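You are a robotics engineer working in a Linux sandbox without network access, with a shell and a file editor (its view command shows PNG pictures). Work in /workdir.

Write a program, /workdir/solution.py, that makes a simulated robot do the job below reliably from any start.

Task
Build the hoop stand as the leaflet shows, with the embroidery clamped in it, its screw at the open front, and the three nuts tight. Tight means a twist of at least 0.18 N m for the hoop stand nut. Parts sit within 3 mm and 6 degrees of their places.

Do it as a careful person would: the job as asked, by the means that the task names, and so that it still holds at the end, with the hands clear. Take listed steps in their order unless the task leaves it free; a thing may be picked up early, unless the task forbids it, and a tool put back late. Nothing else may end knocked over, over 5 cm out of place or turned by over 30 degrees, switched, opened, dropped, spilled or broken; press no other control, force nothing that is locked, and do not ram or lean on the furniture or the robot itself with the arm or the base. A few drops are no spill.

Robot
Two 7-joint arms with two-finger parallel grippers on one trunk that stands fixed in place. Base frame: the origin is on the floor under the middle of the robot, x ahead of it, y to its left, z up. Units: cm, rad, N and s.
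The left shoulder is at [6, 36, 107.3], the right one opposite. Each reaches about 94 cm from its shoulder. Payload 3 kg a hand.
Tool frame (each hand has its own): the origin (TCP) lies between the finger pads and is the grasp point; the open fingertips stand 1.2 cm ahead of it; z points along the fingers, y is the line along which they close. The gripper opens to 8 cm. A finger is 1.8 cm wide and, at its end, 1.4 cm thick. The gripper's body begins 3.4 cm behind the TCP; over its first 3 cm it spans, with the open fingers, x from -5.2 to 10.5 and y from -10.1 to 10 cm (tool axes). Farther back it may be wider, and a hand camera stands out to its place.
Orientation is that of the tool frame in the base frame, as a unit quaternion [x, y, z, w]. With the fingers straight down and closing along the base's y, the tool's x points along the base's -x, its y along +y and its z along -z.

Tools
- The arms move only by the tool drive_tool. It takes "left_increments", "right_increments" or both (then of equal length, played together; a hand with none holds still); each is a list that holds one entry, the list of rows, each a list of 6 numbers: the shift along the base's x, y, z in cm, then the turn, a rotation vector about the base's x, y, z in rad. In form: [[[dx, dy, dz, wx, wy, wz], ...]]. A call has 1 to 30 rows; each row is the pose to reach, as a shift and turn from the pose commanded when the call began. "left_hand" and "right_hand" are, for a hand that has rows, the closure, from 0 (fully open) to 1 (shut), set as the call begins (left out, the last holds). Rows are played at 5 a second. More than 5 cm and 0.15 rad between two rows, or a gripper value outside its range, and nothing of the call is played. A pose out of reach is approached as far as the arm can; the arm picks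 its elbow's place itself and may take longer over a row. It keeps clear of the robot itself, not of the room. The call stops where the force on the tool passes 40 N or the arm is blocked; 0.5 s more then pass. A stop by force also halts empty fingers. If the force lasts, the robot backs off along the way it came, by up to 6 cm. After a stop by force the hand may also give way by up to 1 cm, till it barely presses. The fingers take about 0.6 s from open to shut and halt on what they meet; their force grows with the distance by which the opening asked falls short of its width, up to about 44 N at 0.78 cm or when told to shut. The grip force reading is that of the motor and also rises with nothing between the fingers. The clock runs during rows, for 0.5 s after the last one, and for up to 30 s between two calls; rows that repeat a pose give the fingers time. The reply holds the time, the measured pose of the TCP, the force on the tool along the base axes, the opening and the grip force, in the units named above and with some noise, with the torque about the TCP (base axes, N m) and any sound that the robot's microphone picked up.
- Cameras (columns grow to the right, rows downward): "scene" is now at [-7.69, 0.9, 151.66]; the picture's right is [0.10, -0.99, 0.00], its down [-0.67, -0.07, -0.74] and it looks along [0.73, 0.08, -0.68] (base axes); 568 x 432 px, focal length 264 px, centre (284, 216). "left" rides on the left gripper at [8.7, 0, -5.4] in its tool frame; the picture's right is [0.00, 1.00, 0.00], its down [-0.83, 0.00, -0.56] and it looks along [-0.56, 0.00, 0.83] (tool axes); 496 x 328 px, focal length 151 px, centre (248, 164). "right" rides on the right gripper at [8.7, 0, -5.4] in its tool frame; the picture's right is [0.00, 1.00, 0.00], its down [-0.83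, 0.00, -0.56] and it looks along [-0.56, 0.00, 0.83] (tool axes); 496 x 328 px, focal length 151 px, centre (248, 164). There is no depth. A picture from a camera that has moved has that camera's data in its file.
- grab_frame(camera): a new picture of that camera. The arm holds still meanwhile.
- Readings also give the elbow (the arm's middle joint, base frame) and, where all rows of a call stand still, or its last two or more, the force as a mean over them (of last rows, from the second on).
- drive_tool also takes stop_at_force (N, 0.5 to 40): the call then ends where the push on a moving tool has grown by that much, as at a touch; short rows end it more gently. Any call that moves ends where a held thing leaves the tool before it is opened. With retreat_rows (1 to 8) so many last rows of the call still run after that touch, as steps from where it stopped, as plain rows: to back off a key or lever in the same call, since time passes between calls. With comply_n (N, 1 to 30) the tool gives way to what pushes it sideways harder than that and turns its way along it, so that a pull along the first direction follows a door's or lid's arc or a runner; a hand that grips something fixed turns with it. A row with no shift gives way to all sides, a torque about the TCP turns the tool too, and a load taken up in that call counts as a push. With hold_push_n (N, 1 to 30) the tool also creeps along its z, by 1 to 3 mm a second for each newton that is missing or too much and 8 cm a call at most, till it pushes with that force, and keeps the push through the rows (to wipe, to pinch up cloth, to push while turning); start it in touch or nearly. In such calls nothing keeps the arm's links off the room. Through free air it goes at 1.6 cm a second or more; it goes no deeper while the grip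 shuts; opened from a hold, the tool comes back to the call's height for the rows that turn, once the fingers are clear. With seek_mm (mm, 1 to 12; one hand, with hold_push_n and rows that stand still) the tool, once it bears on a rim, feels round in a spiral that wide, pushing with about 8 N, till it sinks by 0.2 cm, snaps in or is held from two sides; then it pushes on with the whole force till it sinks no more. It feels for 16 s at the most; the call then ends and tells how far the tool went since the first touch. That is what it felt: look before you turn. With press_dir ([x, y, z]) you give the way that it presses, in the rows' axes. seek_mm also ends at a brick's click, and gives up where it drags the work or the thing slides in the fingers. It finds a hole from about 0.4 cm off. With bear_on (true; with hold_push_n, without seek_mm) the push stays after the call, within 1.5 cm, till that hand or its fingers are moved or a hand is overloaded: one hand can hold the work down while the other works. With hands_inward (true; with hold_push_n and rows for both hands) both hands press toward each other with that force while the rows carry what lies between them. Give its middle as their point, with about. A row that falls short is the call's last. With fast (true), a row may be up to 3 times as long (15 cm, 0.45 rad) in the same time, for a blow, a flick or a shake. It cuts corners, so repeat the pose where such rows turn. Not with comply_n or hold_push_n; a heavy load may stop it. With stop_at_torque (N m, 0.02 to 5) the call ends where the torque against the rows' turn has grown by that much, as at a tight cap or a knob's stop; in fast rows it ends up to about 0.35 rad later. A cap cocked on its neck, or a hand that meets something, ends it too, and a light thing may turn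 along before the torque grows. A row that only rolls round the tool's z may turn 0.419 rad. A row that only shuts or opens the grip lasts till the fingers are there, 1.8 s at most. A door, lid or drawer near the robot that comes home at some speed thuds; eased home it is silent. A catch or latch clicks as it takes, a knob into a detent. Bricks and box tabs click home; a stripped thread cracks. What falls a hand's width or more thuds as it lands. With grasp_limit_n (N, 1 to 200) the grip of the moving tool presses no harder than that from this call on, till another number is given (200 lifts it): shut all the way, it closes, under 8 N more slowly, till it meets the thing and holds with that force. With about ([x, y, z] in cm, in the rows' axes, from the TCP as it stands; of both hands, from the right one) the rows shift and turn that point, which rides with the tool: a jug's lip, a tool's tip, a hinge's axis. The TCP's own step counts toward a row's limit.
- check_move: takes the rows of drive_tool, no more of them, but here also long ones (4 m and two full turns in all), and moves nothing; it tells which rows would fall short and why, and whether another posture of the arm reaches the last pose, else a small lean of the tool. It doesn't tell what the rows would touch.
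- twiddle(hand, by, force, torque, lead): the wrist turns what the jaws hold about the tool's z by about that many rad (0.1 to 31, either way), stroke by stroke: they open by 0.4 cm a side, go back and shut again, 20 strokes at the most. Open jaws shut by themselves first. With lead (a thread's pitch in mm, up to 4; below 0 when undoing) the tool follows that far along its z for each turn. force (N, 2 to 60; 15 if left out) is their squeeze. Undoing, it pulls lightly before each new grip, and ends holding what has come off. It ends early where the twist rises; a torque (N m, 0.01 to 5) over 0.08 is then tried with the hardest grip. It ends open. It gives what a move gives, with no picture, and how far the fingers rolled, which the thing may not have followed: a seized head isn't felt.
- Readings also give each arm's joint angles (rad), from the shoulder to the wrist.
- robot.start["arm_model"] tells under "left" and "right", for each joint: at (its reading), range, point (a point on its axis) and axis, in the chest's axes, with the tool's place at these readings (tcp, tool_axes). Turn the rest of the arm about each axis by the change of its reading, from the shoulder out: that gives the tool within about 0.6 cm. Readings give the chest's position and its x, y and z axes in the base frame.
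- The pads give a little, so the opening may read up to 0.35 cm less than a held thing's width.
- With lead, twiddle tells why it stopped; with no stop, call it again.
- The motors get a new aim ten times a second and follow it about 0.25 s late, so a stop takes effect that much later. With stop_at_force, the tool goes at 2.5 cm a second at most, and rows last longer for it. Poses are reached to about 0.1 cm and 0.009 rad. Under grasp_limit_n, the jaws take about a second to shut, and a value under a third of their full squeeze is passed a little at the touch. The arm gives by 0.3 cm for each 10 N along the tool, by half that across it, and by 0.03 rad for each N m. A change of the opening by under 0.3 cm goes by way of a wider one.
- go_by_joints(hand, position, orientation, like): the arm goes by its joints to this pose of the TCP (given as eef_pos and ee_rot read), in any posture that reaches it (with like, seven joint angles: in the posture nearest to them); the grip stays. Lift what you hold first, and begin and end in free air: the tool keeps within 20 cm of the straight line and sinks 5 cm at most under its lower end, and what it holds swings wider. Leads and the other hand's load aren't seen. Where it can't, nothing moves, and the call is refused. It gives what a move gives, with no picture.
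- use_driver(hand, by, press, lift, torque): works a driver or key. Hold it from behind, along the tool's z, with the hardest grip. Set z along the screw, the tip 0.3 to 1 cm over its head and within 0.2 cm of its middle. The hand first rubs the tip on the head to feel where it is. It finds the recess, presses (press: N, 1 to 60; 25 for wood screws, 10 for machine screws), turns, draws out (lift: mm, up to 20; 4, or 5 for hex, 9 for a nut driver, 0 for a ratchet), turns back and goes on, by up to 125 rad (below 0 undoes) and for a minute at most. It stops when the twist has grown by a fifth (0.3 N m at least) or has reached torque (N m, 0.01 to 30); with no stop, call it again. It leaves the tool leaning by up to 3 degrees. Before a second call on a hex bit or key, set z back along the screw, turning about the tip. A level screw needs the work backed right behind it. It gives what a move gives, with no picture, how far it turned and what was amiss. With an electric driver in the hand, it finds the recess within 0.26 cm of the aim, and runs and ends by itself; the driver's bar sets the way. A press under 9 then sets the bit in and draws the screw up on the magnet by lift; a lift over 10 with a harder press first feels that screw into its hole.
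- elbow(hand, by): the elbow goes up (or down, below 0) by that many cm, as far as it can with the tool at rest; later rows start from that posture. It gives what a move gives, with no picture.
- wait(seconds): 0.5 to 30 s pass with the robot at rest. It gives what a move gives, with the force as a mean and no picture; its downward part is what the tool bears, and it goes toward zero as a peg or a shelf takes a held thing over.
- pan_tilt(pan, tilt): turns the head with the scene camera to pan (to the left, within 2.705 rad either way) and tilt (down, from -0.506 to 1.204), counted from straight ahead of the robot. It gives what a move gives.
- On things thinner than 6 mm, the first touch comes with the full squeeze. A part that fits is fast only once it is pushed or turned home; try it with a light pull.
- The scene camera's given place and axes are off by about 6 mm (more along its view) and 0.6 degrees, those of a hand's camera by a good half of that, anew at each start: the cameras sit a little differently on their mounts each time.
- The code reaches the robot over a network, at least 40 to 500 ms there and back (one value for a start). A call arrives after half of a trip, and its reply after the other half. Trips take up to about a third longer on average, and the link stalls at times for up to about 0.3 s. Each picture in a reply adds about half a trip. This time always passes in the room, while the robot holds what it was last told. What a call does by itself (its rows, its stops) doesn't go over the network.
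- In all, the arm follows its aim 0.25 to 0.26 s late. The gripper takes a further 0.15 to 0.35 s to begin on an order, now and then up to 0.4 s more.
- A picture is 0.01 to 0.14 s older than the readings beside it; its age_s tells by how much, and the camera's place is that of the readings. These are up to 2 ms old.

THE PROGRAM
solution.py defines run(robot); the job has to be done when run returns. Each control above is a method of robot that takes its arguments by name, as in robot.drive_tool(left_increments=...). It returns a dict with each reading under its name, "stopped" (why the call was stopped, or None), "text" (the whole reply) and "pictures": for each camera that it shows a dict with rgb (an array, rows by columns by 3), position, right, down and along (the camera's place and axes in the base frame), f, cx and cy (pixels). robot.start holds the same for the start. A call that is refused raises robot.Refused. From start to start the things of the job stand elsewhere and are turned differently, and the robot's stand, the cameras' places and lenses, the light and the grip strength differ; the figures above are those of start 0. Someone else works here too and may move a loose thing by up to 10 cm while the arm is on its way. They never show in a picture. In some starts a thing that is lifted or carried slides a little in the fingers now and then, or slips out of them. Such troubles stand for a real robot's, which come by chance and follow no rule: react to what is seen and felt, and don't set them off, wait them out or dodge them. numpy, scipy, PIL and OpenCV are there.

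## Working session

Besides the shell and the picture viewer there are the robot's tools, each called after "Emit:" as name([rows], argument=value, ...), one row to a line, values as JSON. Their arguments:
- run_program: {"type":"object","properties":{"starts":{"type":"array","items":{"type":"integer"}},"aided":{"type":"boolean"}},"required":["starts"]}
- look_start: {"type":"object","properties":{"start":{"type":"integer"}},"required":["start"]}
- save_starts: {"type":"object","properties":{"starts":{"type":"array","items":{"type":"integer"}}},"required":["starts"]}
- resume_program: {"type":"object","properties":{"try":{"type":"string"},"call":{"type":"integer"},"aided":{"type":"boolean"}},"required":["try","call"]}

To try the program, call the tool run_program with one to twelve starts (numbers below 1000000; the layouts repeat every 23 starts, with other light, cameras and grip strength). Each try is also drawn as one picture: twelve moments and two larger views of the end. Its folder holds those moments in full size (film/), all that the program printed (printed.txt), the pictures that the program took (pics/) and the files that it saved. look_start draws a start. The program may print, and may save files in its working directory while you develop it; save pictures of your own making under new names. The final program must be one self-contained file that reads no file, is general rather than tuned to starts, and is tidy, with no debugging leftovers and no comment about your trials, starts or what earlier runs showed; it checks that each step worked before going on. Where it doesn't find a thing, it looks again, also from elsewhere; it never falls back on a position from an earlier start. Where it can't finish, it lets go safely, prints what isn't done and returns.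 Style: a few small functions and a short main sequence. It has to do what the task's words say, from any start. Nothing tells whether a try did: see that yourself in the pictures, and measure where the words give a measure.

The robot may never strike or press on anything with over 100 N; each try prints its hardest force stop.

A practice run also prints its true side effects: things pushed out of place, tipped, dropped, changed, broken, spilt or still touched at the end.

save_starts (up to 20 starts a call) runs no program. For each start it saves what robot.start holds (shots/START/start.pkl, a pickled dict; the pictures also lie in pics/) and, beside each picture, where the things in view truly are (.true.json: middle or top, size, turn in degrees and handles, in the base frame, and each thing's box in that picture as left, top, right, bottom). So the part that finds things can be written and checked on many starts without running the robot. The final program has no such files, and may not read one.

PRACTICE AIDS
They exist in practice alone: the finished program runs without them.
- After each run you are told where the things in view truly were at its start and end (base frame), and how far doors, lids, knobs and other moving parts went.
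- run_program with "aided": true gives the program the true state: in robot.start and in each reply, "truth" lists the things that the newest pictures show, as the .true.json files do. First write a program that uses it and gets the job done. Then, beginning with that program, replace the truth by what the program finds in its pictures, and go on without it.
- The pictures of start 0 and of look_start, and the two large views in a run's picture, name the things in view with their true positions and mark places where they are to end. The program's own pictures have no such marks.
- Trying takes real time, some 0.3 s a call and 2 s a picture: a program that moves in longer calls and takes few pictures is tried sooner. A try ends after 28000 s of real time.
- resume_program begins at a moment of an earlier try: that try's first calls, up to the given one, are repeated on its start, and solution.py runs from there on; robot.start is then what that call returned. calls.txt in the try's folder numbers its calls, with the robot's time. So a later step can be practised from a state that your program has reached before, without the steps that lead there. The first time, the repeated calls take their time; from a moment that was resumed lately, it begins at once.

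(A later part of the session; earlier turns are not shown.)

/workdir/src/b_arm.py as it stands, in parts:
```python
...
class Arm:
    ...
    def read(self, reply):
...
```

Emit:
run_program(starts=[23,30,31,35,37,44,24,25], aided=true)

```text
start 23: the program ran to its end; ended at 2165 s after 1124 calls; force stops 0; side effects: none; picture: runs/022_start23/film.png
truly, at the start (base frame, cm): hoop stand base middle [83.2, 2.7, 76.0], turned -90.0 degrees; walnut leg middle [64.8, 36.1, 81.6], turned -90.0 degrees; walnut leg middle [64.8, 31.1, 81.6], turned -90.0 degrees; walnut leg middle [64.9, 26.1, 81.6], turned -90.0 degrees; hoop seat ring middle [80.3, 36.1, 76.2], turned 80.0 degrees; beaded embroidery hoop middle [81.8, -22.3, 75.7], turned -90.0 degrees; walnut clamp disc middle [64.9, 19.4, 76.0], turned -90.0 degrees; walnut clamp disc middle [64.9, 12.8, 76.0], turned -90.0 degrees; walnut clamp disc middle [65.0, 6.2, 76.0], turned -90.0 degrees; brass spool pin middle [65.1, -16.6, 78.1], turned -90.0 degrees; purple nylon reel middle [62.9, -25.9, 76.9], turned 176.0 degrees; brass spool pin middle [65.1, -20.6, 78.1], turned -90.0 degrees; blue nylon reel middle [69.0, -19.5, 76.9], turned 101.0 degrees; hoop stand nut middle [65.0, -0.2, 75.7], turned -90.0 degrees; hoop stand nut middle [65.0, -5.8, 75.7], turned -90.0 degrees; hoop stand nut middle [63.2, -13.3, 75.7], turned -124.0 degrees
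truly, at the end (base frame, cm): hoop stand base middle [77.1, 2.7, 76.0], turned -89.0 degrees; walnut leg middle [70.6, 10.8, 82.4], turned -89.0 degrees; walnut leg middle [70.7, -5.0, 82.3], turned -90.0 degrees; walnut leg middle [83.7, 3.0, 82.4], turned -179.0 degrees; hoop seat ring middle [74.4, 4.4, 88.4], turned 28.0 degrees; beaded embroidery hoop middle [81.8, -22.3, 75.7], turned -90.0 degrees; walnut clamp disc middle [64.9, 19.4, 76.0], turned -90.0 degrees; walnut clamp disc middle [64.9, 12.8, 76.0], turned -90.0 degrees; walnut clamp disc middle [74.0, 22.0, 75.4], turned -90.0 degrees; purple nylon reel middle [83.6, 11.8, 78.9], turned -138.0 degrees; blue nylon reel middle [83.8, -6.1, 78.9], turned 101.0 degrees; hoop stand nut middle [70.9, -17.5, 75.7], turned -74.0 degrees; hoop stand nut middle [65.0, -5.8, 75.7], turned -90.0 degrees; hoop stand nut middle [63.1, -13.1, 75.7], turned -127.0 degrees
oking again: the leg does not go into its place
Looking again: the seat ring is not in its place
Not done: a seat ring is not built in; a hoop is not built in; a disc is not built in; a disc is not built in; a disc is not built in; a nut is not built in; a nut is not built in; a nut is not built in

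start 30: the program ran to its end; ended at 964 s after 494 calls; force stops 0; side effects: none; picture: runs/022_start30/film.png
truly, at the start (base frame, cm): hoop stand base middle [79.8, -9.6, 76.0], turned -98.0 degrees; walnut leg middle [65.5, 26.0, 81.6], turned -90.0 degrees; walnut leg middle [65.5, 21.0, 81.6], turned -90.0 degrees; walnut leg middle [65.5, 16.0, 81.6], turned -90.0 degrees; hoop seat ring middle [78.7, 14.2, 77.0], turned 0.0 degrees; beaded embroidery hoop middle [82.2, -32.5, 75.7], turned -90.0 degrees; walnut clamp disc middle [65.5, 9.3, 76.0], turned -90.0 degrees; walnut clamp disc middle [65.5, 2.7, 76.0], turned -90.0 degrees; walnut clamp disc middle [65.5, -3.9, 76.0], turned -90.0 degrees; brass spool pin middle [65.5, -26.7, 78.1], turned -90.0 degrees; purple nylon reel middle [61.4, -44.7, 76.9], turned -58.0 degrees; brass spool pin middle [65.5, -30.7, 78.1], turned -90.0 degrees; blue nylon reel middle [66.4, -48.6, 75.9], turned 135.0 degrees; hoop stand nut middle [64.0, -8.8, 75.7], turned -26.0 degrees; hoop stand nut middle [65.5, -15.9, 75.7], turned -90.0 degrees; hoop stand nut middle [65.5, -21.5, 75.7], turned -90.0 degrees
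truly, at the end (base frame, cm): hoop stand base middle [76.8, -10.1, 76.0], turned -98.0 degrees; walnut leg middle [65.5, 26.0, 81.6], turned -90.0 degrees; walnut leg middle [65.5, 21.0, 81.6], turned -90.0 degrees; walnut leg middle [65.5, 16.0, 81.6], turned -90.0 degrees; hoop seat ring middle [78.7, 14.1, 77.0], turned 0.0 degrees; beaded embroidery hoop middle [82.2, -32.5, 75.7], turned -90.0 degrees; walnut clamp disc middle [65.5, 9.3, 76.0], turned -90.0 degrees; walnut clamp disc middle [65.5, 2.7, 76.0], turned -90.0 degrees; walnut clamp disc middle [65.5, -3.9, 76.0], turned -90.0 degrees; brass spool pin middle [72.1, -24.8, 75.3], turned -114.0 degrees; purple nylon reel middle [61.4, -44.7, 76.9], turned -58.0 degrees; brass spool pin middle [61.2, -0.5, 78.1], turned 21.0 degrees; blue nylon reel middle [66.4, -48.6, 75.9], turned 135.0 degrees; hoop stand nut middle [64.0, -8.8, 75.7], turned -26.0 degrees; hoop stand nut middle [62.1, -13.6, 75.7], turned -97.0 degrees; hoop stand nut middle [62.1, -20.6, 75.7], turned -158.0 degrees
uilt in; a blue reel is not built in; a leg is not built in; a leg is not built in; a leg is not built in; a seat ring is not built in; a hoop is not built in; a disc is not built in; a disc is not built in; a disc is not built in; a nut is not built in; a nut is not built in; a nut is not built in

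start 31: the program ran to its end; ended at 1944 s after 1051 calls; force stops 0; side effects: none; picture: runs/022_start31/film.png
truly, at the start (base frame, cm): hoop stand base middle [83.9, -2.6, 76.0], turned -93.0 degrees; walnut leg middle [70.5, 31.0, 81.6], turned -90.0 degrees; walnut leg middle [70.5, 26.0, 81.6], turned -90.0 degrees; walnut leg middle [70.5, 21.0, 81.6], turned -90.0 degrees; hoop seat ring middle [86.9, 26.8, 76.5], turned -84.0 degrees; beaded embroidery hoop middle [87.2, -27.5, 75.7], turned -90.0 degrees; walnut clamp disc middle [70.5, 14.3, 76.0], turned -90.0 degrees; walnut clamp disc middle [70.5, 7.7, 76.0], turned -90.0 degrees; walnut clamp disc middle [70.5, 1.1, 76.0], turned -90.0 degrees; brass spool pin middle [70.5, -21.7, 78.1], turned -90.0 degrees; purple nylon reel middle [81.1, -39.9, 76.9], turned 83.0 degrees; brass spool pin middle [70.5, -25.7, 78.1], turned -90.0 degrees; blue nylon reel middle [75.3, -43.6, 75.3], turned 170.0 degrees; hoop stand nut middle [70.5, -5.3, 75.7], turned -90.0 degrees; hoop stand nut middle [70.5, -10.9, 75.7], turned -90.0 degrees; hoop stand nut middle [70.5, -16.5, 75.7], turned -90.0 degrees
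truly, at the end (base frame, cm): hoop stand base middle [82.0, -2.8, 76.0], turned -94.0 degrees; walnut leg middle [75.0, -10.0, 82.3], turned -95.0 degrees; walnut leg middle [76.1, 5.3, 82.3], turned -94.0 degrees; walnut leg middle [88.7, -3.3, 82.3], turned -96.0 degrees; hoop seat ring middle [80.9, -2.7, 86.2], turned -94.0 degrees; beaded embroidery hoop middle [86.9, -26.7, 75.7], turned -84.0 degrees; walnut clamp disc middle [70.5, 14.3, 76.0], turned -90.0 degrees; walnut clamp disc middle [70.5, 7.7, 76.0], turned -90.0 degrees; walnut clamp disc middle [75.8, 16.8, 75.4], turned -90.0 degrees; brass spool pin middle [89.3, 5.7, 78.6], turned -81.0 degrees; purple nylon reel middle [89.4, 5.6, 78.9], turned 154.0 degrees; blue nylon reel middle [88.0, -12.4, 78.9], turned -96.0 degrees; hoop stand nut middle [76.2, -22.0, 75.7], turned -75.0 degrees; hoop stand nut middle [70.5, -10.9, 75.7], turned -90.0 degrees; hoop stand nut middle [70.5, -16.5, 75.7], turned -90.0 degrees
 the leg does not go into its place
Looking again: the stand is not where it was
Looking again: the stand is not where it was
Not done: a hoop is not built in; a disc is not built in; a disc is not built in; a disc is not built in; a nut is not built in; a nut is not built in; a nut is not built in

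start 35: the program ran to its end; ended at 1181 s after 656 calls; force stops 0; side effects: none; picture: runs/022_start35/film.png
truly, at the start (base frame, cm): hoop stand base middle [79.4, 15.4, 76.0], turned 80.0 degrees; walnut leg middle [65.5, 46.0, 81.6], turned -90.0 degrees; walnut leg middle [65.5, 41.0, 81.6], turned -90.0 degrees; walnut leg middle [65.5, 36.0, 81.6], turned -90.0 degrees; hoop seat ring middle [79.9, 46.0, 76.5], turned 25.0 degrees; beaded embroidery hoop middle [81.6, -10.8, 75.7], turned -98.0 degrees; walnut clamp disc middle [65.5, 29.3, 76.0], turned -90.0 degrees; walnut clamp disc middle [65.5, 22.7, 76.0], turned -90.0 degrees; walnut clamp disc middle [65.5, 16.1, 76.0], turned -90.0 degrees; brass spool pin middle [65.5, -6.7, 78.1], turned -90.0 degrees; purple nylon reel middle [64.6, -18.5, 76.9], turned 129.0 degrees; brass spool pin middle [65.5, -10.7, 78.1], turned -90.0 degrees; blue nylon reel middle [76.9, -29.9, 75.3], turned 9.0 degrees; hoop stand nut middle [65.5, 9.7, 75.7], turned -90.0 degrees; hoop stand nut middle [65.5, 4.1, 75.7], turned -90.0 degrees; hoop stand nut middle [65.5, -1.5, 75.7], turned -90.0 degrees
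truly, at the end (base frame, cm): hoop stand base middle [79.5, 15.4, 76.0], turned 80.0 degrees; walnut leg middle [72.7, 16.3, 82.4], turned -100.0 degrees; walnut leg middle [87.1, 21.7, 82.4], turned -100.0 degrees; walnut leg middle [84.6, 6.8, 82.3], turned 170.0 degrees; hoop seat ring middle [81.7, 15.6, 88.9], turned -38.0 degrees; beaded embroidery hoop middle [81.6, -10.8, 75.7], turned -98.0 degrees; walnut clamp disc middle [65.5, 29.3, 76.0], turned -90.0 degrees; walnut clamp disc middle [65.5, 22.7, 76.0], turned -90.0 degrees; walnut clamp disc middle [65.5, 16.1, 76.0], turned -90.0 degrees; brass spool pin middle [74.4, 25.4, 78.6], turned -73.0 degrees; purple nylon reel middle [71.4, 7.7, 78.9], turned 147.0 degrees; blue nylon reel middle [74.3, 25.3, 78.9], turned -99.0 degrees; hoop stand nut middle [65.5, 9.7, 75.7], turned -90.0 degrees; hoop stand nut middle [65.5, 4.1, 75.7], turned -90.0 degrees; hoop stand nut middle [65.5, -1.5, 75.7], turned -90.0 degrees; green bead board middle [76.0, 12.5, 75.2], turned -90.0 degrees
 seat ring is in sight and within reach
Looking again: no seat ring is in sight and within reach
Not done: a seat ring is not built in; a hoop is not built in; a disc is not built in; a disc is not built in; a disc is not built in; a nut is not built in; a nut is not built in; a nut is not built in

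start 37: the program ran to its end; ended at 1425 s after 817 calls; force stops 0; side effects: none; picture: runs/022_start37/film.png
truly, at the start (base frame, cm): hoop stand base middle [88.7, -7.5, 76.0], turned -90.0 degrees; walnut leg middle [70.5, 26.0, 81.6], turned -90.0 degrees; walnut leg middle [70.5, 21.0, 81.6], turned -90.0 degrees; walnut leg middle [70.5, 16.0, 81.6], turned -90.0 degrees; hoop seat ring middle [84.1, 22.2, 77.0], turned -94.0 degrees; beaded embroidery hoop middle [87.2, -32.5, 75.7], turned -90.0 degrees; walnut clamp disc middle [70.5, 9.3, 76.0], turned -90.0 degrees; walnut clamp disc middle [70.5, 2.7, 76.0], turned -90.0 degrees; walnut clamp disc middle [70.5, -3.9, 76.0], turned -90.0 degrees; brass spool pin middle [70.5, -26.7, 78.1], turned -90.0 degrees; purple nylon reel middle [77.1, -11.2, 76.9], turned 82.0 degrees; brass spool pin middle [70.5, -30.7, 78.1], turned -90.0 degrees; blue nylon reel middle [65.8, -36.6, 76.9], turned 52.0 degrees; hoop stand nut middle [70.5, -10.3, 75.7], turned -90.0 degrees; hoop stand nut middle [70.5, -15.9, 75.7], turned -90.0 degrees; hoop stand nut middle [70.5, -21.5, 75.7], turned -90.0 degrees
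truly, at the end (base frame, cm): hoop stand base middle [82.3, -13.0, 76.0], turned -91.0 degrees; walnut leg middle [70.5, 26.0, 81.6], turned -90.0 degrees; walnut leg middle [70.5, 21.0, 81.6], turned -90.0 degrees; walnut leg middle [70.5, 16.0, 81.6], turned -90.0 degrees; hoop seat ring middle [84.1, 22.3, 77.0], turned -94.0 degrees; beaded embroidery hoop middle [87.2, -32.5, 75.7], turned -90.0 degrees; walnut clamp disc middle [70.5, 9.3, 76.0], turned -90.0 degrees; walnut clamp disc middle [70.5, 2.7, 76.0], turned -90.0 degrees; walnut clamp disc middle [70.5, -3.9, 76.0], turned -90.0 degrees; brass spool pin middle [89.1, -4.1, 78.6], turned 28.0 degrees; purple nylon reel middle [86.5, -30.7, 77.1], turned 81.0 degrees; brass spool pin middle [75.3, -28.1, 78.1], turned -100.0 degrees; blue nylon reel middle [65.8, -36.6, 76.9], turned 52.0 degrees; hoop stand nut middle [70.5, -10.3, 75.7], turned -90.0 degrees; hoop stand nut middle [70.5, -15.9, 75.7], turned -90.0 degrees; hoop stand nut middle [70.5, -21.5, 75.7], turned -90.0 degrees
uilt in; a blue reel is not built in; a leg is not built in; a leg is not built in; a leg is not built in; a seat ring is not built in; a hoop is not built in; a disc is not built in; a disc is not built in; a disc is not built in; a nut is not built in; a nut is not built in; a nut is not built in

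start 44: the program ran to its end; ended at 1314 s after 667 calls; force stops 0; side effects: none; picture: runs/022_start44/film.png
truly, at the start (base frame, cm): hoop stand base middle [83.7, 7.5, 76.0], turned -90.0 degrees; walnut leg middle [65.5, 41.0, 81.6], turned -90.0 degrees; walnut leg middle [65.5, 36.0, 81.6], turned -90.0 degrees; walnut leg middle [65.5, 31.0, 81.6], turned -90.0 degrees; hoop seat ring middle [78.8, 44.5, 76.4], turned -163.0 degrees; beaded embroidery hoop middle [83.2, -14.0, 75.7], turned 4.0 degrees; walnut clamp disc middle [65.5, 24.3, 76.0], turned -90.0 degrees; walnut clamp disc middle [65.5, 17.7, 76.0], turned -90.0 degrees; walnut clamp disc middle [65.5, 11.1, 76.0], turned -90.0 degrees; brass spool pin middle [65.5, -11.7, 78.1], turned -90.0 degrees; purple nylon reel middle [81.0, -26.7, 76.9], turned 101.0 degrees; brass spool pin middle [65.5, -15.7, 78.1], turned -90.0 degrees; blue nylon reel middle [57.1, -28.0, 75.9], turned -91.0 degrees; hoop stand nut middle [66.4, 6.3, 75.7], turned -89.0 degrees; hoop stand nut middle [66.5, -2.1, 75.7], turned 146.0 degrees; hoop stand nut middle [65.5, -6.5, 75.7], turned -90.0 degrees
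truly, at the end (base frame, cm): hoop stand base middle [78.3, 6.3, 76.0], turned -89.0 degrees; walnut leg middle [71.7, 13.8, 82.3], turned -89.0 degrees; walnut leg middle [71.9, -1.4, 82.3], turned -91.0 degrees; walnut leg middle [85.0, 6.5, 82.3], turned -179.0 degrees; hoop seat ring middle [75.7, 5.4, 86.2], turned 151.0 degrees; beaded embroidery hoop middle [75.7, 6.1, 86.6], turned -91.0 degrees; walnut clamp disc middle [65.5, 24.3, 76.0], turned -90.0 degrees; walnut clamp disc middle [65.5, 17.7, 76.0], turned -90.0 degrees; walnut clamp disc middle [65.5, 11.1, 76.0], turned -105.0 degrees; brass spool pin middle [84.8, 15.5, 78.6], turned -60.0 degrees; purple nylon reel middle [84.8, 15.5, 78.9], turned 149.0 degrees; blue nylon reel middle [85.2, -2.5, 78.9], turned 75.0 degrees; hoop stand nut middle [71.4, 26.4, 75.7], turned -59.0 degrees; hoop stand nut middle [66.5, -2.1, 75.7], turned 146.0 degrees; hoop stand nut middle [65.5, -6.5, 75.7], turned -90.0 degrees
t where it was
Looking again: the stand is not where it was
Looking again: the stand is not where it was
Looking again: the stand is not where it was
Not done: a disc is not built in; a disc is not built in; a disc is not built in; a nut is not built in; a nut is not built in; a nut is not built in

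start 24: the program ran to its end; ended at 937 s after 504 calls; force stops 0; side effects: none; picture: runs/022_start24/film.png
truly, at the start (base frame, cm): hoop stand base middle [83.7, -7.5, 76.0], turned -90.0 degrees; walnut leg middle [65.5, 26.0, 81.6], turned -90.0 degrees; walnut leg middle [65.5, 21.0, 81.6], turned -90.0 degrees; walnut leg middle [65.5, 16.0, 81.6], turned -90.0 degrees; hoop seat ring middle [81.5, 18.0, 77.0], turned -90.0 degrees; beaded embroidery hoop middle [82.2, -32.5, 75.7], turned -90.0 degrees; walnut clamp disc middle [65.5, 9.3, 76.0], turned -90.0 degrees; walnut clamp disc middle [65.5, 2.7, 76.0], turned -90.0 degrees; walnut clamp disc middle [65.5, -3.9, 76.0], turned -90.0 degrees; brass spool pin middle [65.5, -26.7, 78.1], turned -90.0 degrees; purple nylon reel middle [69.5, -35.9, 76.9], turned -114.0 degrees; brass spool pin middle [65.5, -30.7, 78.1], turned -90.0 degrees; blue nylon reel middle [70.9, -18.2, 76.9], turned 29.0 degrees; hoop stand nut middle [65.5, -10.3, 75.7], turned -90.0 degrees; hoop stand nut middle [65.5, -15.9, 75.7], turned -90.0 degrees; hoop stand nut middle [65.5, -21.5, 75.7], turned -90.0 degrees
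truly, at the end (base frame, cm): hoop stand base middle [78.3, -8.4, 76.0], turned -89.0 degrees; walnut leg middle [65.5, 26.0, 81.6], turned -90.0 degrees; walnut leg middle [65.5, 21.0, 81.6], turned -90.0 degrees; walnut leg middle [65.5, 16.0, 81.6], turned -90.0 degrees; hoop seat ring middle [81.5, 18.0, 77.0], turned -90.0 degrees; beaded embroidery hoop middle [82.2, -32.5, 75.7], turned -90.0 degrees; walnut clamp disc middle [65.5, 9.3, 76.0], turned -90.0 degrees; walnut clamp disc middle [65.5, 2.7, 76.0], turned -90.0 degrees; walnut clamp disc middle [65.5, -3.9, 76.0], turned -90.0 degrees; purple nylon reel middle [84.8, 0.8, 78.9], turned 141.0 degrees; brass spool pin middle [85.1, -17.3, 78.6], turned -72.0 degrees; blue nylon reel middle [71.5, -26.4, 76.9], turned 28.0 degrees; hoop stand nut middle [65.5, -10.3, 75.7], turned -90.0 degrees; hoop stand nut middle [65.5, -15.9, 75.7], turned -90.0 degrees; hoop stand nut middle [65.5, -21.5, 75.7], turned -90.0 degrees
ot done: a blue reel is not built in; a leg is not built in; a leg is not built in; a leg is not built in; a seat ring is not built in; a hoop is not built in; a disc is not built in; a disc is not built in; a disc is not built in; a nut is not built in; a nut is not built in; a nut is not built in

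start 25: the program ran to its end; ended at 627 s after 253 calls; force stops 0; side effects: none; picture: runs/022_start25/film.png
truly, at the start (base frame, cm): hoop stand base middle [83.7, 2.5, 76.0], turned -90.0 degrees; walnut leg middle [65.5, 36.0, 81.6], turned -90.0 degrees; walnut leg middle [65.5, 31.0, 81.6], turned -90.0 degrees; walnut leg middle [65.5, 26.0, 81.6], turned -90.0 degrees; hoop seat ring middle [81.5, 28.0, 77.0], turned -90.0 degrees; beaded embroidery hoop middle [82.2, -22.5, 75.7], turned -90.0 degrees; walnut clamp disc middle [65.5, 19.3, 76.0], turned -90.0 degrees; walnut clamp disc middle [65.5, 12.7, 76.0], turned -90.0 degrees; walnut clamp disc middle [65.5, 6.1, 76.0], turned -90.0 degrees; brass spool pin middle [65.5, -16.7, 78.1], turned -90.0 degrees; purple nylon reel middle [68.9, -21.1, 76.9], turned -13.0 degrees; brass spool pin middle [65.5, -20.7, 78.1], turned -90.0 degrees; blue nylon reel middle [57.1, -27.1, 75.9], turned -25.0 degrees; hoop stand nut middle [65.5, -0.3, 75.7], turned -90.0 degrees; hoop stand nut middle [65.5, -5.9, 75.7], turned -90.0 degrees; hoop stand nut middle [64.2, -12.5, 75.7], turned 14.0 degrees
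truly, at the end (base frame, cm): hoop stand base middle [77.5, 2.3, 76.0], turned -90.0 degrees; walnut leg middle [65.5, 36.0, 81.6], turned -90.0 degrees; walnut leg middle [65.5, 31.0, 81.6], turned -90.0 degrees; walnut leg middle [65.5, 26.0, 81.6], turned -90.0 degrees; hoop seat ring middle [81.5, 28.0, 77.0], turned -90.0 degrees; beaded embroidery hoop middle [82.2, -22.5, 75.7], turned -90.0 degrees; walnut clamp disc middle [65.5, 19.3, 76.0], turned -90.0 degrees; walnut clamp disc middle [65.5, 12.7, 76.0], turned -90.0 degrees; walnut clamp disc middle [65.5, 6.1, 76.0], turned -90.0 degrees; brass spool pin middle [88.6, 11.9, 75.3], turned -10.0 degrees; purple nylon reel middle [68.9, -21.1, 76.9], turned -13.0 degrees; brass spool pin middle [84.3, 11.2, 78.6], turned -61.0 degrees; blue nylon reel middle [57.1, -27.1, 75.9], turned -25.0 degrees; hoop stand nut middle [65.5, -0.3, 75.7], turned -90.0 degrees; hoop stand nut middle [65.5, -5.9, 75.7], turned -90.0 degrees; hoop stand nut middle [64.2, -12.5, 75.7], turned 14.0 degrees
uilt in; a blue reel is not built in; a leg is not built in; a leg is not built in; a leg is not built in; a seat ring is not built in; a hoop is not built in; a disc is not built in; a disc is not built in; a disc is not built in; a nut is not built in; a nut is not built in; a nut is not built in
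```

```bash
cd /workdir && grep -v guess runs/022_start25/log.txt | grep -v " end " | cut -c1-190 | head -90
```

```text
  20    38s p8 cal 586 0.0087 [-0.38  0.27  0.12 -0.    0.    0.  ]
  36    75s p15 cal 902 0.0108 [ 0.04 -0.25 -0.89 -0.    0.01 -0.  ]
  36    75s p15 track base [83.66 2.43 74.99] moved 0.02 sup 0.98  err(-0.04 -0.07 -0.01 y-0 t0)
  36    75s p15 track hoop [82.75 -22.56 75.00] moved 0.00 sup 0.83  err(-0.05 -0.06 0.00 y0 t0)
  36    75s p15 track seat ring [80.49 27.93 75.76] moved 0.00 sup 0.88  err(-0.06 -0.08 -0.06 y0 t1)
  36    75s p15 track leg [65.51 25.94 75.00] moved 0.01 sup 0.89  err(0.01 -0.06 0.02 y0 t0)
  36    75s p15 track leg [65.52 30.95 75.00] moved 0.00 sup 0.85  err(0.02 -0.05 0.02 y1 t0)
  36    75s p15 track leg [65.53 35.96 75.00] moved 0.00 sup 0.76  err(0.03 -0.04 0.02 y1 t0)
  36    75s p15 track purple reel [68.86 -21.18 75.00] moved 0.06 sup 0.85  err(-0.04 -0.08 -0.00 y0 t0)
  36    75s p15 track blue reel [57.09 -27.20 74.00] moved 0.10 sup 0.87  err(-0.01 -0.10 -0.00 y0 t0)
  36    75s p15 track pin [65.46 -20.78 75.00] moved 0.01 sup 0.91  err(-0.04 -0.08 0.00 y0 t0)
  36    75s p15 track pin [65.44 -16.77 75.00] moved 0.01 sup 0.88  err(-0.06 -0.07 0.00 y0 t0)
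  36    75s p15 track disc [65.52 19.25 75.60] moved 0.01 sup 0.81  err(0.02 -0.05 0.04 y0 t0)
  36    75s p15 track disc [65.50 6.05 75.60] moved 0.02 sup 0.80  err(-0.00 -0.05 0.04 y0 t0)
  36    75s p15 track disc [65.51 12.65 75.60] moved 0.00 sup 0.76  err(0.01 -0.05 0.04 y0 t0)
  36    75s p15 track nut [65.45 -5.96 75.00] moved 0.01 sup 0.89  err(-0.05 -0.06 -0.02 y0 t0)
  36    75s p15 track nut [64.16 -12.58 75.00] moved 0.00 sup 0.90  err(-0.04 -0.08 -0.02 y0 t0)
  36    75s p15 track nut [65.46 -0.36 75.00] moved 0.01 sup 0.86  err(-0.04 -0.06 -0.02 y0 t0)
  36    75s p15 things 17 boar [75.9  2.4 75. ]; base [83.7  2.4 75. ]; hoop [ 82.7 -22.6  75. ]; seat [80.5 27.9 75.8]; leg [65.5 25.9 75. ]; leg [65.5 30.9 75. ]; leg [65.5 36.  75. ]; pur
  36    75s p15 slide [127.73 127.73 127.73] [-6.5  0.   0. ]
  42   107s p16 track base [83.72 2.45 74.98] moved 0.06 sup 0.96  err(0.02 -0.05 -0.02 y0 t0)
  44   112s p17 track base [83.68 2.42 74.99] moved 0.05 sup 0.96  err(-0.02 -0.08 -0.01 y-0 t0)
  50   131s p19 track base [77.44 2.23 74.99] moved 0.32 sup 0.98  err(-0.06 -0.07 -0.01 y-1 t0)
  51   131s p20 track base [77.47 2.24 74.98] moved 0.03 sup 0.97  err(-0.03 -0.06 -0.02 y-0 t0)
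  51   131s p20 step pin [6.70 9.00 0.50] -----------
  51   131s p20 plan left [65.44 -16.77 80.11 -0.79 -0.30 0.00] [84.24 11.18 80.60 -0.27 -0.30 -0.00] 1.91
  54   141s p21 track pin [65.56 -16.84 75.00] moved 0.14 sup 0.82  err(0.06 -0.14 0.00 y0 t0)
  62   153s p21 held gripped pin w 0.55 err(-0.07 0.03 -0.01 y0 t0) elbow [ 32.  18. 117.] settle  6 12 7 7
  64   156s p22 held lifted pin w 0.55 err(-0.04 0.04 0.01 y0 t0) elbow [ 30.  20. 122.] settle 
  65 STOP stopped in row 20 (left hand): the held thing left the tool; the commanded pose is now the measured one
Looking again: the left hand did not get through
  96   231s p36 track base [77.45 2.22 74.99] moved 0.01 sup 0.98  err(-0.05 -0.08 -0.01 y-0 t0)
  96   231s p36 track hoop [82.75 -22.57 75.00] moved 0.00 sup 0.84  err(-0.05 -0.07 0.00 y0 t0)
  96   231s p36 track seat ring [80.51 27.92 75.76] moved 0.00 sup 0.85  err(-0.05 -0.09 -0.07 y-0 t0)
  96   231s p36 track leg [65.54 30.96 75.00] moved 0.01 sup 0.86  err(0.04 -0.04 0.02 y-0 t0)
  96   231s p36 track leg [65.52 25.94 75.00] moved 0.01 sup 0.86  err(0.02 -0.06 0.02 y1 t0)
  96   231s p36 track leg [65.50 35.96 75.00] moved 0.01 sup 0.77  err(0.00 -0.04 0.02 y0 t0)
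  96   231s p36 track purple reel [68.86 -21.17 75.00] moved 0.06 sup 0.86  err(-0.04 -0.07 -0.00 y0 t0)
  96   231s p36 track blue reel [57.09 -27.20 74.00] moved 0.12 sup 0.86  err(-0.01 -0.10 -0.00 y0 t0)
  96   231s p36 track pin [65.46 -20.77 75.00] moved 0.01 sup 0.91  err(-0.04 -0.07 0.00 y0 t0)
  96   231s p36 track pin [89.13 14.87 75.29] moved 0.05 sup 0.71 lying err(-0.00 -0.08 -0.01 y0 t-0)
  96   231s p36 track disc [65.52 19.24 75.60] moved 0.00 sup 0.83  err(0.02 -0.06 0.04 y0 t0)
  96   231s p36 track disc [65.52 6.05 75.60] moved 0.00 sup 0.80  err(0.02 -0.05 0.04 y0 t0)
  96   231s p36 track disc [65.53 12.64 75.60] moved 0.00 sup 0.77  err(0.03 -0.06 0.04 y0 t0)
  96   231s p36 track nut [64.16 -12.59 75.00] moved 0.00 sup 0.89  err(-0.04 -0.09 -0.02 y0 t0)
  96   231s p36 track nut [65.47 -5.96 75.00] moved 0.01 sup 0.87  err(-0.03 -0.06 -0.02 y0 t0)
  96   231s p36 track nut [65.49 -0.36 75.00] moved 0.00 sup 0.87  err(-0.01 -0.06 -0.02 y0 t0)
  96   231s p36 things 17 boar [75.9  2.4 75. ]; base [77.5  2.2 75. ]; hoop [ 82.8 -22.6  75. ]; seat [80.5 27.9 75.8]; leg [65.5 31.  75. ]; leg [65.5 25.9 75. ]; leg [65.5 36.  75. ]; pur
  96   231s p36 step pin [6.70 9.00 0.50] -----------
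  96   231s p36 plan left [65.46 -20.77 80.11 -0.79 -0.30 0.00] [84.23 11.17 80.60 -0.27 -0.30 0.00] 1.89
 101   255s p37 track pin [65.60 -20.85 75.00] moved 0.16 sup 0.82  err(0.10 -0.15 0.00 y0 t0)
 109   267s p37 held gripped pin w 0.55 err(-0.08 0.00 0.04 y0 t0) elbow [ 33.  18. 112.] settle  8 8 13 9
 111   270s p38 held lifted pin w 0.55 err(-0.03 0.07 0.04 y0 t0) elbow [ 32.  20. 117.] settle 
 113   275s p39 track base [77.42 2.24 74.98] moved 0.04 sup 0.95  err(-0.08 -0.06 -0.02 y-0 t0)
 113   275s p39 hold pin sup 0.87 -> 0.86 shift [-0.01 -0.02 0.00] rot [0.08 0.17 -0.03] old err(-0.06 0.00 0.04 y0 t0) new err(-0.07 -0.02 0.04 y0 t0)
 118   281s p39 over pin [-0.05 -0.02 1.76] f [-0.4  0.   0.3] w 0.55 TRUE-rel(0.00 -0.10 1.70 y-0 t-0)  9 5 5 8
 120   286s p39 down pin [0.02 -0.02 0.11] f [-0.2  0.4  0.9] w 0.55 TRUE-rel(0.10 -0.10 -0.00 y-0 t-0) 
 123   290s p40 track base [77.43 2.27 74.98] moved 0.03 sup 0.94  err(-0.07 -0.03 -0.02 y-1 t0)
 123   290s p40 track pin [84.43 11.08 75.48] moved 0.25 sup 0.83  err(0.13 -0.12 -0.02 y0 t0)
 123   290s p40 placed pin seen [0.22 -0.12 0.00] TRUE-rel(0.10 -0.10 -0.00 y-0 t-0)
 123   290s p40 step pin [6.70 -9.00 0.50] -----------
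 123   290s p40 plan right [84.04 -6.79 80.65 0.25 -0.45 0.00] [84.04 -6.79 80.65 0.25 -0.45 0.00] 1.86
 123   290s p40 plan right [84.04 -6.79 80.65 0.25 -0.45 0.00] [84.04 -6.79 80.65 0.25 -0.45 0.00] 1.86
 123   290s p40 plan right [84.04 -6.79 80.65 0.25 -0.45 0.00] [84.04 -6.79 80.65 0.25 -0.45 0.00] 1.86
 123   290s p40 plan right [84.04 -6.79 80.65 0.25 -0.45 0.00] [84.04 -6.79 80.65 0.25 -0.45 0.00] 1.86
 123   290s p40 plan right [84.04 -6.79 80.65 0.25 -0.45 0.00] [84.04 -6.79 80.65 0.25 -0.45 0.00] 1.86
 123   290s p40 plan right [84.04 -6.79 80.65 0.25 -0.45 0.00] [84.04 -6.79 80.65 0.25 -0.45 0.00] 1.86
 123   290s p40 plan right [84.04 -6.79 80.65 0.25 -0.45 0.00] [84.04 -6.79 80.65 0.25 -0.45 0.00] 1.86
 123   290s p40 plan right [84.04 -6.79 80.65 0.25 -0.45 0.00] [84.04 -6.79 80.65 0.25 -0.45 0.00] 1.86
Looking again: no pin is in sight and within reach
 153   359s p54 track base [77.45 2.23 74.99] moved 0.01 sup 0.99  err(-0.05 -0.07 -0.01 y-0 t0)
 153   359s p54 track hoop [82.74 -22.57 75.00] moved 0.00 sup 0.83  err(-0.06 -0.07 -0.00 y0 t0)
 153   359s p54 track seat ring [80.50 27.94 75.76] moved 0.00 sup 0.87  err(-0.05 -0.07 -0.06 y0 t0)
 153   359s p54 track leg [65.52 25.95 75.00] moved 0.01 sup 0.87  err(0.02 -0.05 0.02 y0 t0)
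 153   359s p54 track leg [65.52 30.96 75.00] moved 0.00 sup 0.85  err(0.02 -0.04 0.02 y1 t0)
 153   359s p54 track leg [65.53 35.96 75.00] moved 0.01 sup 0.73  err(0.03 -0.04 0.02 y1 t0)
 153   359s p54 track purple reel [68.85 -21.18 75.00] moved 0.05 sup 0.86  err(-0.05 -0.08 -0.00 y0 t0)
 153   359s p54 track blue reel [57.06 -27.19 74.00] moved 0.12 sup 0.84  err(-0.04 -0.09 -0.00 y0 t0)
 153   359s p54 track pin [89.12 14.90 75.29] moved 0.01 sup 0.71 lying err(-0.01 -0.05 -0.01 y0 t0)
 153   359s p54 track disc [65.53 19.25 75.60] moved 0.00 sup 0.82  err(0.03 -0.05 0.04 y0 t0)
 153   359s p54 track disc [65.51 6.07 75.60] moved 0.00 sup 0.79  err(0.01 -0.03 0.04 y0 t0)
 153   359s p54 track disc [65.51 12.66 75.60] moved 0.00 sup 0.78  err(0.01 -0.04 0.04 y0 t0)
 153   359s p54 track nut [65.47 -5.97 75.00] moved 0.00 sup 0.89  err(-0.03 -0.07 -0.02 y0 t0)
 153   359s p54 track nut [64.14 -12.60 75.00] moved 0.01 sup 0.88  err(-0.06 -0.10 -0.02 y0 t0)
 153   359s p54 track nut [65.48 -0.37 75.00] moved 0.00 sup 0.86  err(-0.02 -0.07 -0.02 y0 t0)
 153   359s p54 things 17 boar [75.9  2.4 75. ]; base [77.5  2.2 75. ]; hoop [ 82.7 -22.6  75. ]; seat [80.5 27.9 75.8]; leg [65.5 25.9 75. ]; leg [65.5 31.  75. ]; leg [65.5 36.  75. ]; pur
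 153   359s p54 step pin [6.70 -9.00 0.50] -----------
 153   359s p54 plan right [84.08 -6.82 80.66 0.25 -0.45 0.00] [84.08 -6.82 80.66 0.25 -0.45 0.00] 1.86
 153   359s p54 plan right [84.08 -6.82 80.66 0.25 -0.45 0.00] [84.08 -6.82 80.66 0.25 -0.45 0.00] 1.86
 153   359s p54 plan right [84.08 -6.82 80.66 0.25 -0.45 0.00] [84.08 -6.82 80.66 0.25 -0.45 0.00] 1.86
```

```bash
cd /workdir && for s in 23 24 25 30 31 35 37 44; do echo "== $s"; grep -E "^Looking|^At the|Trace" runs/022_start$s/log.txt | cut -c1-150; done
```

```text
== 23
Looking again: the pin does not go into its place
Looking again: the pin does not go into its place
Looking again: no pin is in sight and within reach
Looking again: the leg does not go into its place
Looking again: the leg does not go into its place
Looking again: the seat ring is not in its place
== 24
Looking again: the hand met something beside the base
Looking again: the pin does not go into its place
Looking again: the blue reel does not go into its place
Looking again: the left hand did not get through
Looking again: the left hand did not get through
Looking again: the left hand did not get through
== 25
Looking again: the left hand did not get through
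Looking again: no pin is in sight and within reach
Looking again: no pin is in sight and within reach
Looking again: no pin is in sight and within reach
Looking again: no pin is in sight and within reach
Looking again: no pin is in sight and within reach
== 30
Looking again: the pin does not go into its place
Looking again: the right hand did not get through
Looking again: the right hand did not get through
Looking again: the left hand did not get through
Looking again: the left hand did not get through
Looking again: the left hand did not get through
== 31
Looking again: the pin does not go into its place
Looking again: the pin does not go into its place
Looking again: the pin does not go into its place
Looking again: the leg does not go into its place
Looking again: the stand is not where it was
Looking again: the stand is not where it was
== 35
Looking again: the pin does not go into its place
Looking again: the pin does not go into its place
Looking again: the seat ring is not in its place
Looking again: no seat ring is in sight and within reach
Looking again: no seat ring is in sight and within reach
Looking again: no seat ring is in sight and within reach
== 37
Looking again: the pin does not go into its place
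Looking again: the pin does not go into its place
Looking again: the pin does not go into its place
Looking again: the pin does not go into its place
Looking again: the pin does not go into its place
Looking again: the left hand did not get through
At the end: the left hand did not get through
== 44
Looking again: the leg does not go into its place
Looking again: the stand is not where it was
Looking again: the stand is not where it was
Looking again: the stand is not where it was
Looking again: the stand is not where it was
Looking again: the stand is not where it was
```

```bash
cd /workdir && cat > lg.sh <<'E'
#!/bin/bash
# lg.sh run start [from to]: compact log
f=runs/$(printf %03d $1)_start$2/log.txt
python3 - $f ${3:-0} ${4:-99999} <<'P'
import sys,re
L=open(sys.argv[1]).read().split('\n'); a,b=int(sys.argv[2]),int(sys.argv[3]); n=0
sv={l[:4] for l in L if ' things ' in l}
for l in L:
    if l[:4].strip().isdigit(): n=int(l[:4])
    if not a<=n<=b or ' guess ' in l or ' end ' in l: continue
    if l[:4] in sv and ' track ' in l: continue
    if ' things ' in l: l=l[:28]
    print(l[:175].replace('-0.00','0').replace('0.00','0').replace(' 0.',' .').replace('-0.','-.').replace('(0.','(.').replace('[0.','[.').replace('  ',' '))
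P
E
chmod +x lg.sh; ./lg.sh 22 37 0 200
```

```text
 20  38s p8 cal 701 .016 [ .1  .17 -.18 -.  .  -. ]
 36  76s p15 cal 975 .013 [ .16 -.11 -.11 .  .  . ]
 36  76s p15 things 17 bo
 36  76s p15 slide [142.75 134.29 131.82] [-6.5 -5.5 . ]
 36  76s p15 plan right [77.09 -11.23 77.61 0 -.30 0] [86.38 -30.72 77.61 0 -.30 0] 1.90
 39  99s p16 track purple reel [77.21 -11.26 74.99] moved .11 sup .77 err(.11 -.06 -.01 y0 t0)
 47  111s p16 held gripped purple reel w 2.51 err(-.01 -.03 0 y0 t0) elbow [ 34. -25. 119.] settle 6 5 14 4
 49  114s p17 held lifted purple reel w 2.51 err(-.03 -.03 -.04 y0 t0) elbow [ 32. -25. 124.] settle 
 51  118s p18 hold purple reel sup .57 -> .47 shift [.13 0 -.03] rot [0 -.90 0] old err(.02 -.01 -.01 y0 t0) new err(-.10 -.01 -.03 y0 t1)
 54  126s p18 down purple reel [.17 .05 .19] f [-.8 .5 .3] w 2.51 TRUE-rel(.24 -.02 .20 y-0 t-0) 
 56  130s p18 slide [134.29 134.29 131.82] [-6.5 -5.5 . ]
 62  154s p19 track base [88.67 -7.55 75.01] moved .03 sup .94 err(-.03 -.05 .01 y0 t0)
 64  159s p20 track base [88.67 -7.55 75.00] moved 0 sup .96 err(-.03 -.05 0 y0 t0)
 70  178s p22 track base [82.40 -12.96 75.00] moved .24 sup .97 err(0 -.06 0 y0 t0)
 71  178s p23 track base [82.40 -12.95 75.00] moved .01 sup .94 err(0 -.05 0 y0 t0)
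 71  178s p23 step pin [6.70 9.00 .50] -----------
 71  178s p23 plan right [70.47 -26.76 80.15 1.31 .90 0] [89.19 -4.02 80.65 3.39 .90 0] 1.11
 75  190s p24 track pin [70.44 -26.79 75.00] moved .04 sup .83 err(-.06 -.09 0 y0 t0)
 79  198s p24 held gripped pin w .54 err(-.04 -.05 0 y0 t0) elbow [ 35. -25. 117.] settle 2
 81  201s p25 held lifted pin w .54 err(-.02 -.04 -.01 y0 t0) elbow [ 34. -24. 117.] settle 
 84  207s p26 track base [82.36 -12.96 75.00] moved .05 sup .94 err(-.04 -.06 0 y0 t0)
 84  207s p26 hold pin sup 0 -> 0 shift [0 0 0] rot [0 0 0] old err(.11 0 .03 y0 t0) new err(.11 0 .03 y0 t0)
 89  214s p26 over pin [.01 .02 1.82] f [.5 .2 . ] w .54 TRUE-rel(-.16 .02 1.80 y-0 t-0) 15 5 10 8
 91  217s p26 down pin [.05 -.01 1.47] f [2.3 .4 1.1] w .54 TRUE-rel(-.16 .02 1.50 y-0 t-0) 
 97  224s p26 over pin [.13 .11 1.75] f [-.4 -.7 .4] w .54 TRUE-rel(-.06 .12 1.70 y-0 t-0) 14 5 11 12
 99  228s p26 down pin [-.07 -.03 .06] f [ .5 -.4 .6] w .54 TRUE-rel(-.25 -.03 0 y-0 t-0) 
 102  233s p27 track base [82.33 -12.96 75.00] moved .03 sup .96 err(-.07 -.06 0 y0 t0)
 102  233s p27 track pin [89.26 -4.06 75.50] moved .14 sup .54 err(.06 -.06 0 y0 t0)
 102  233s p27 placed pin seen [0 0 0] TRUE-rel(-.06 .02 0 y-0 t-0)
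 102  233s p27 slide [132.15 132.15 132.15] None
 102  233s p27 step pin [6.70 -9.00 .50] -----------
 102  233s p27 plan right [70.48 -30.75 80.17 0 -.45 0] [88.94 -22.02 80.67 .25 -.45 0] 1.86
 105  250s p28 track pin [70.79 -30.73 75.00] moved .31 sup .83 err(.29 -.03 0 y0 t0)
 113  262s p28 held gripped pin w .52 err(.32 .01 -.01 y0 t-0) elbow [ 31. -32. 127.] settle 6 8 6 7
 115  265s p29 held lifted pin w .52 err(.35 0 .01 y0 t1) elbow [ 28. -32. 131.] settle 
 117  269s p30 track base [82.36 -13.02 75.01] moved .07 sup .94 err(-.04 -.12 .01 y1 t0)
 117  269s p30 hold pin sup .70 -> .81 shift [.06 -.01 .03] rot [.06 2.74 -.03] old err(.36 .04 .04 y0 t-1) new err(.22 -.01 -.01 y0 t2)
 120  273s p30 over pin [0 -.01 1.77] f [-.5 .3 -.1] w .52 TRUE-rel(-.24 -.08 1.80 y-0 t1) 11 9 3
 122  276s p30 down pin [.02 .01 1.50] f [-.5 -.2 . ] w .52 TRUE-rel(-.24 -.08 1.50 y-0 t1) 
 128  283s p30 over pin [-.22 .03 1.75] f [ .6 .7 -1.5] w .52 TRUE-rel(-.44 -.08 1.70 y-0 t1) 7 9 5 8
 130  286s p30 down pin [.08 .01 1.47] f [ .4 -.3 .1] w .52 TRUE-rel(-.15 -.04 1.50 y-0 t1) 
 135  292s p30 over pin [.18 .08 1.80] f [ .9 -.5 -.2] w .52 TRUE-rel(-.04 -.08 1.80 y-0 t1) 6 5 5 3
 137  295s p30 down pin [0 .04 .85] f [ 1.4 -.2 -.4] w .52 TRUE-rel(-.24 -.03 .80 y-0 t-0) 
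 143  302s p30 over pin [-.09 .17 1.82] f [ .4 -.1 .7] w .52 TRUE-rel(-.34 .02 1.80 y-0 t-0) 8 11 12 6
 145  305s p30 down pin [-.02 .03 1.48] f [-.4 -.2 . ] w .52 TRUE-rel(-.20 -.13 1.50 y-0 t-0) 
 150  311s p30 over pin [.13 -.12 1.78] f [ .  . -.7] w .52 TRUE-rel(-.04 -.28 1.80 y-0 t-0) 11 5 8 3
 152  314s p30 down pin [.02 -.01 1.48] f [ .1 -.4 . ] w .52 TRUE-rel(-.18 -.13 1.50 y-0 t-0) 
 158  321s p30 over pin [-.08 -.25 1.82] f [-.3 -.1 .5] w .52 TRUE-rel(-.34 -.38 1.80 y-0 t1) 5 7 12 8
 160  324s p30 down pin [0 .10 1.50] f [-.5 -.4 .2] w .52 TRUE-rel(-.19 .01 1.50 y-0 t1) 
 163  328s p30 over pin [.05 .16 1.79] f [ .2 -.4 -.4] w .52 TRUE-rel(-.14 .02 1.80 y-0 t-0) 8 4
 165  330s p30 down pin [0 0 1.48] f [-1.3 -1.2 . ] w .52 TRUE-rel(-.20 -.08 1.50 y-0 t-0) 
 169  335s p30 over pin [-.36 -.12 1.79] f [.8 .4 .4] w .52 TRUE-rel(-.54 -.28 1.80 y-0 t1) 7 7 3
 171  338s p30 down pin [.02 0 1.49] f [-.8 -.7 .2] w .52 TRUE-rel(-.15 -.09 1.50 y-0 t1) 
 176  344s p30 over pin [.36 .11 1.80] f [-.8 -.2 .1] w .52 TRUE-rel(.16 .02 1.80 y-0 t-0) 6 10 6 3
 178  347s p30 down pin [-.04 .03 1.47] f [.1 .3 .3] w .52 TRUE-rel(-.23 -.08 1.50 y-0 t-0) 
 181  351s p30 over pin [-.60 -.18 1.80] f [-.3 .1 -.3] w .52 TRUE-rel(-.84 -.28 1.80 y-0 t-0) 9 3
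 183  354s p30 down pin [-.02 -.01 1.50] f [-.9 .3 -.1] w .52 TRUE-rel(-.21 -.13 1.50 y-0 t-0) 
 189  361s p30 over pin [.65 .18 1.82] f [-.1 .8 1.1] w .52 TRUE-rel(.46 .12 1.80 y-0 t1) 8 6 11 7
 191  364s p30 down pin [.04 0 1.49] f [-.2 -.2 -.1] w .52 TRUE-rel(-.17 -.04 1.50 y-0 t1) 
Looking again: the pin does not go into its place
 195  371s p31 hold pin sup .70 -> .82 shift [.05 -.01 .01] rot [.05 2.52 -.03] old err(.28 -.05 .02 y0 t0) new err(.15 -.06 -.01 y0 t2)
 200  377s p31 over pin [-.02 .03 1.74] f [-.3 . -.5] w .52 TRUE-rel(-.09 -.25 1.71 y-0 t1) 18 7 7 7
```

```bash
cd /workdir && ./lg.sh 22 24 40 600 | grep -vE " (over|down) " | cut -c1-150 | head -70
```

```text
 47  108s p16 held gripped blue reel w 2.55 err(.05 -.01 0 y0 t0) elbow [ 34. -30. 123.] settle 10 7 9 8
 49  111s p17 held lifted blue reel w 2.55 err(.05 -.03 .04 y0 t0) elbow [ 32. -31. 127.] settle 
 51  114s p18 hold blue reel sup .49 -> .61 shift [-.07 -.01 -.02] rot [0 -2.35 0] old err(.06 0 -.02 y0 t0) new err(.15 .02 0 y0 t2)
 56  126s p18 slide [128.01 128.01 128.01] [-6.5 3.  . ]
 62  146s p19 track base [83.76 -7.45 74.99] moved .08 sup .95 err(.06 .05 -.01 y0 t0)
 64  150s p20 track base [83.76 -7.53 74.99] moved .08 sup .97 err(.06 -.03 -.01 y0 t0)
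Looking again: the hand met something beside the base
 99  232s p34 things 17 bo
 99  232s p34 slide [128.4 128.4 128.4] None
 99  232s p34 step pin [6.70 9.00 .50] -----------
 99  232s p34 plan right [65.56 -26.72 80.19 .79 .75 0] [84.86 .70 80.68 3.42 .75 0] 1.59
 101  250s p35 track pin [65.49 -26.79 75.00] moved .10 sup .78 err(-.01 -.09 0 y0 t0)
 109  262s p35 held gripped pin w .56 err(-.07 -.08 .01 y0 t0) elbow [ 36. -30. 119.] settle 5 9 8 7
 111  265s p36 held lifted pin w .56 err(-.03 -.08 -.02 y0 t-1) elbow [ 36. -29. 119.] settle 
 114  272s p37 track base [78.36 -8.42 74.99] moved .05 sup .95 err(.06 -.02 -.01 y-0 t0)
 114  272s p37 hold pin sup 0 -> 0 shift [0 0 0] rot [0 0 0] old err(.05 .06 -.03 y0 t0) new err(.05 .06 -.03 y0 t0)
Looking again: the pin does not go into its place
 199  379s p38 hold pin sup 0 -> 0 shift [0 0 0] rot [0 0 0] old err(0 .01 -.02 y0 t0) new err(0 .01 -.02 y0 t0)
 239  465s p52 things 17 bo
 239  465s p52 slide [128.38 128.38 128.38] None
 239  465s p52 step pin [6.70 9.00 .50] -----------
 239  465s p52 plan right [65.61 -26.69 80.19 .79 .75 0] [84.84 .71 80.68 3.42 .75 0] 1.59
 241  484s p53 track pin [65.54 -26.71 75.00] moved .07 sup .77 err(.04 -.01 0 y0 t0)
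 249  495s p53 held gripped pin w .5 err(-.03 .07 .01 y0 t0) elbow [ 36. -29. 119.] settle 5 7 9 4
 251  498s p54 held lifted pin w .5 err(.07 .07 .01 y0 t0) elbow [ 36. -28. 119.] settle 
 254  505s p55 track base [78.36 -8.43 74.99] moved .07 sup .95 err(.06 -.03 -.01 y-0 t0)
 254  505s p55 hold pin sup 0 -> 0 shift [0 0 0] rot [0 0 0] old err(-.05 -.01 .06 y0 t0) new err(-.05 -.01 .06 y0 t0)
 294  556s p56 track base [78.35 -8.41 74.99] moved .02 sup .95 err(.05 -.01 -.01 y-0 t0)
 294  556s p56 track pin [85.19 .73 75.49] moved .29 sup .49 err(.39 .03 -.01 y0 t0)
 294  556s p56 placed pin seen [.29 .02 0] TRUE-rel(-.04 -.02 0 y-0 t-0)
 294  556s p56 slide [128.43 128.43 128.43] None
 294  556s p56 step pin [6.70 -9.00 .50] -----------
 294  556s p56 plan right [65.59 -30.73 80.11 0 -.30 0] [85.21 -17.29 80.61 .28 -.30 0] 1.91
 297  568s p57 track pin [65.75 -30.69 75.00] moved .17 sup .88 err(.25 .01 0 y0 t0)
 302  577s p57 held gripped pin w .54 err(.10 -.03 .01 y0 t0) elbow [ 29. -33. 130.] settle 8 3
 304  580s p58 held lifted pin w .54 err(.14 .01 .04 y0 t0) elbow [ 25. -34. 134.] settle 
 306  584s p59 track base [78.36 -8.46 75.00] moved .05 sup .89 err(.06 -.06 0 y0 t0)
 306  584s p59 hold pin sup .83 -> .82 shift [-.01 -.01 .01] rot [.03 -.51 -.01] old err(.09 .02 .01 y0 t0) new err(.12 .02 .01 y0 t0)
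 335  623s p60 track base [78.36 -8.46 75.00] moved .01 sup .89 err(.06 -.06 0 y0 t0)
 335  623s p60 track pin [85.34 -17.19 75.50] moved .17 sup .90 err(.24 .11 0 y0 t0)
 335  623s p60 placed pin seen [0 0 0] TRUE-rel(-.06 -.02 0 y-0 t-0)
 335  623s p60 slide [128.43 128.43 128.43] None
 335  623s p60 step purple reel [6.70 9.00 2.00] -----------
 335  623s p60 plan right [69.59 -35.91 77.69 -1.05 .75 0] [84.88 .67 79.69 3.42 .75 0] 1.53
 337  633s p61 track purple reel [69.53 -35.90 75.00] moved .07 sup .92 err(.03 0 0 y0 t0)
 344  643s p61 held gripped purple reel w 2.53 err(-.08 .10 -.30 y0 t-8) elbow [ 36. -42. 118.] settle 6 8 7 3
 346  647s p62 held lifted purple reel w 2.53 err(-.01 .02 -.27 y0 t-8) elbow [ 36. -43. 119.] settle 
 350  660s p63 track base [78.33 -8.41 75.00] moved .06 sup .93 err(.03 -.01 0 y-0 t0)
 350  660s p63 hold purple reel sup .30 -> .87 shift [-.04 0 -.21] rot [0 4.27 0] old err(.10 0 -.33 y0 t-8) new err(0 -.03 -.20 y0 t-4)
 360  676s p64 track base [78.35 -8.41 75.00] moved .02 sup .94 err(.05 -.01 0 y-0 t0)
 360  676s p64 track purple reel [84.91 .79 77.00] moved .10 sup .91 err(.11 -.01 0 y0 t0)
 360  676s p64 placed purple reel seen [0 0 0] TRUE-rel(-.04 .08 0 y-0 t-0)
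 360  676s p64 slide [128.45 128.45 128.45] None
 360  676s p64 step blue reel [6.70 -9.00 2.00] -----------
 360  676s p64 plan right [71.53 -26.39 77.61 .26 -.30 0] [85.18 -17.31 79.61 .28 -.30 0] 1.91
 363  689s p65 track blue reel [71.57 -26.37 75.00] moved .05 sup .72 err(.17 .03 0 y0 t0)
 371  701s p65 held gripped blue reel w 2.51 err(.14 .02 0 y0 t0) elbow [ 33. -35. 125.] settle 11 13 11 5
 373  704s p66 held lifted blue reel w 2.5 err(.03 .02 .17 y0 t-6) elbow [ 30. -35. 129.] settle 
 375  708s p67 track base [78.32 -8.47 75.00] moved .06 sup .95 err(.02 -.07 0 y0 t0)
 375  708s p67 hold blue reel sup .45 -> .68 shift [-.08 0 .23] rot [-.01 -3.94 0] old err(-.03 -.06 .24 y0 t-6) new err(.16 0 .04 y0 t-2)
Looking again: the blue reel does not go into its place
 456  821s p68 hold blue reel sup .35 -> .62 shift [.03 0 .21] rot [-.01 -7.66 0] old err(-.08 -.01 .22 y0 t-6) new err(.04 .02 .02 y0 t2)
 473 NOTE stops so far: 1
 473 STOP stopped in row 13 (left hand): the arm was blocked (forearm on something outside); the commanded pose is now the measured one
Looking again: the left hand did not get through
 486 NOTE stops so far: 2
 486 STOP stopped in row 13 (left hand): the arm was blocked (forearm on something outside); the commanded pose is now the measured one
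Looking again: the left hand did not get through
 499 NOTE stops so far: 3
 499 STOP stopped in row 14 (left hand): the arm was blocked (forearm on something outside); the commanded pose is now the measured one
```

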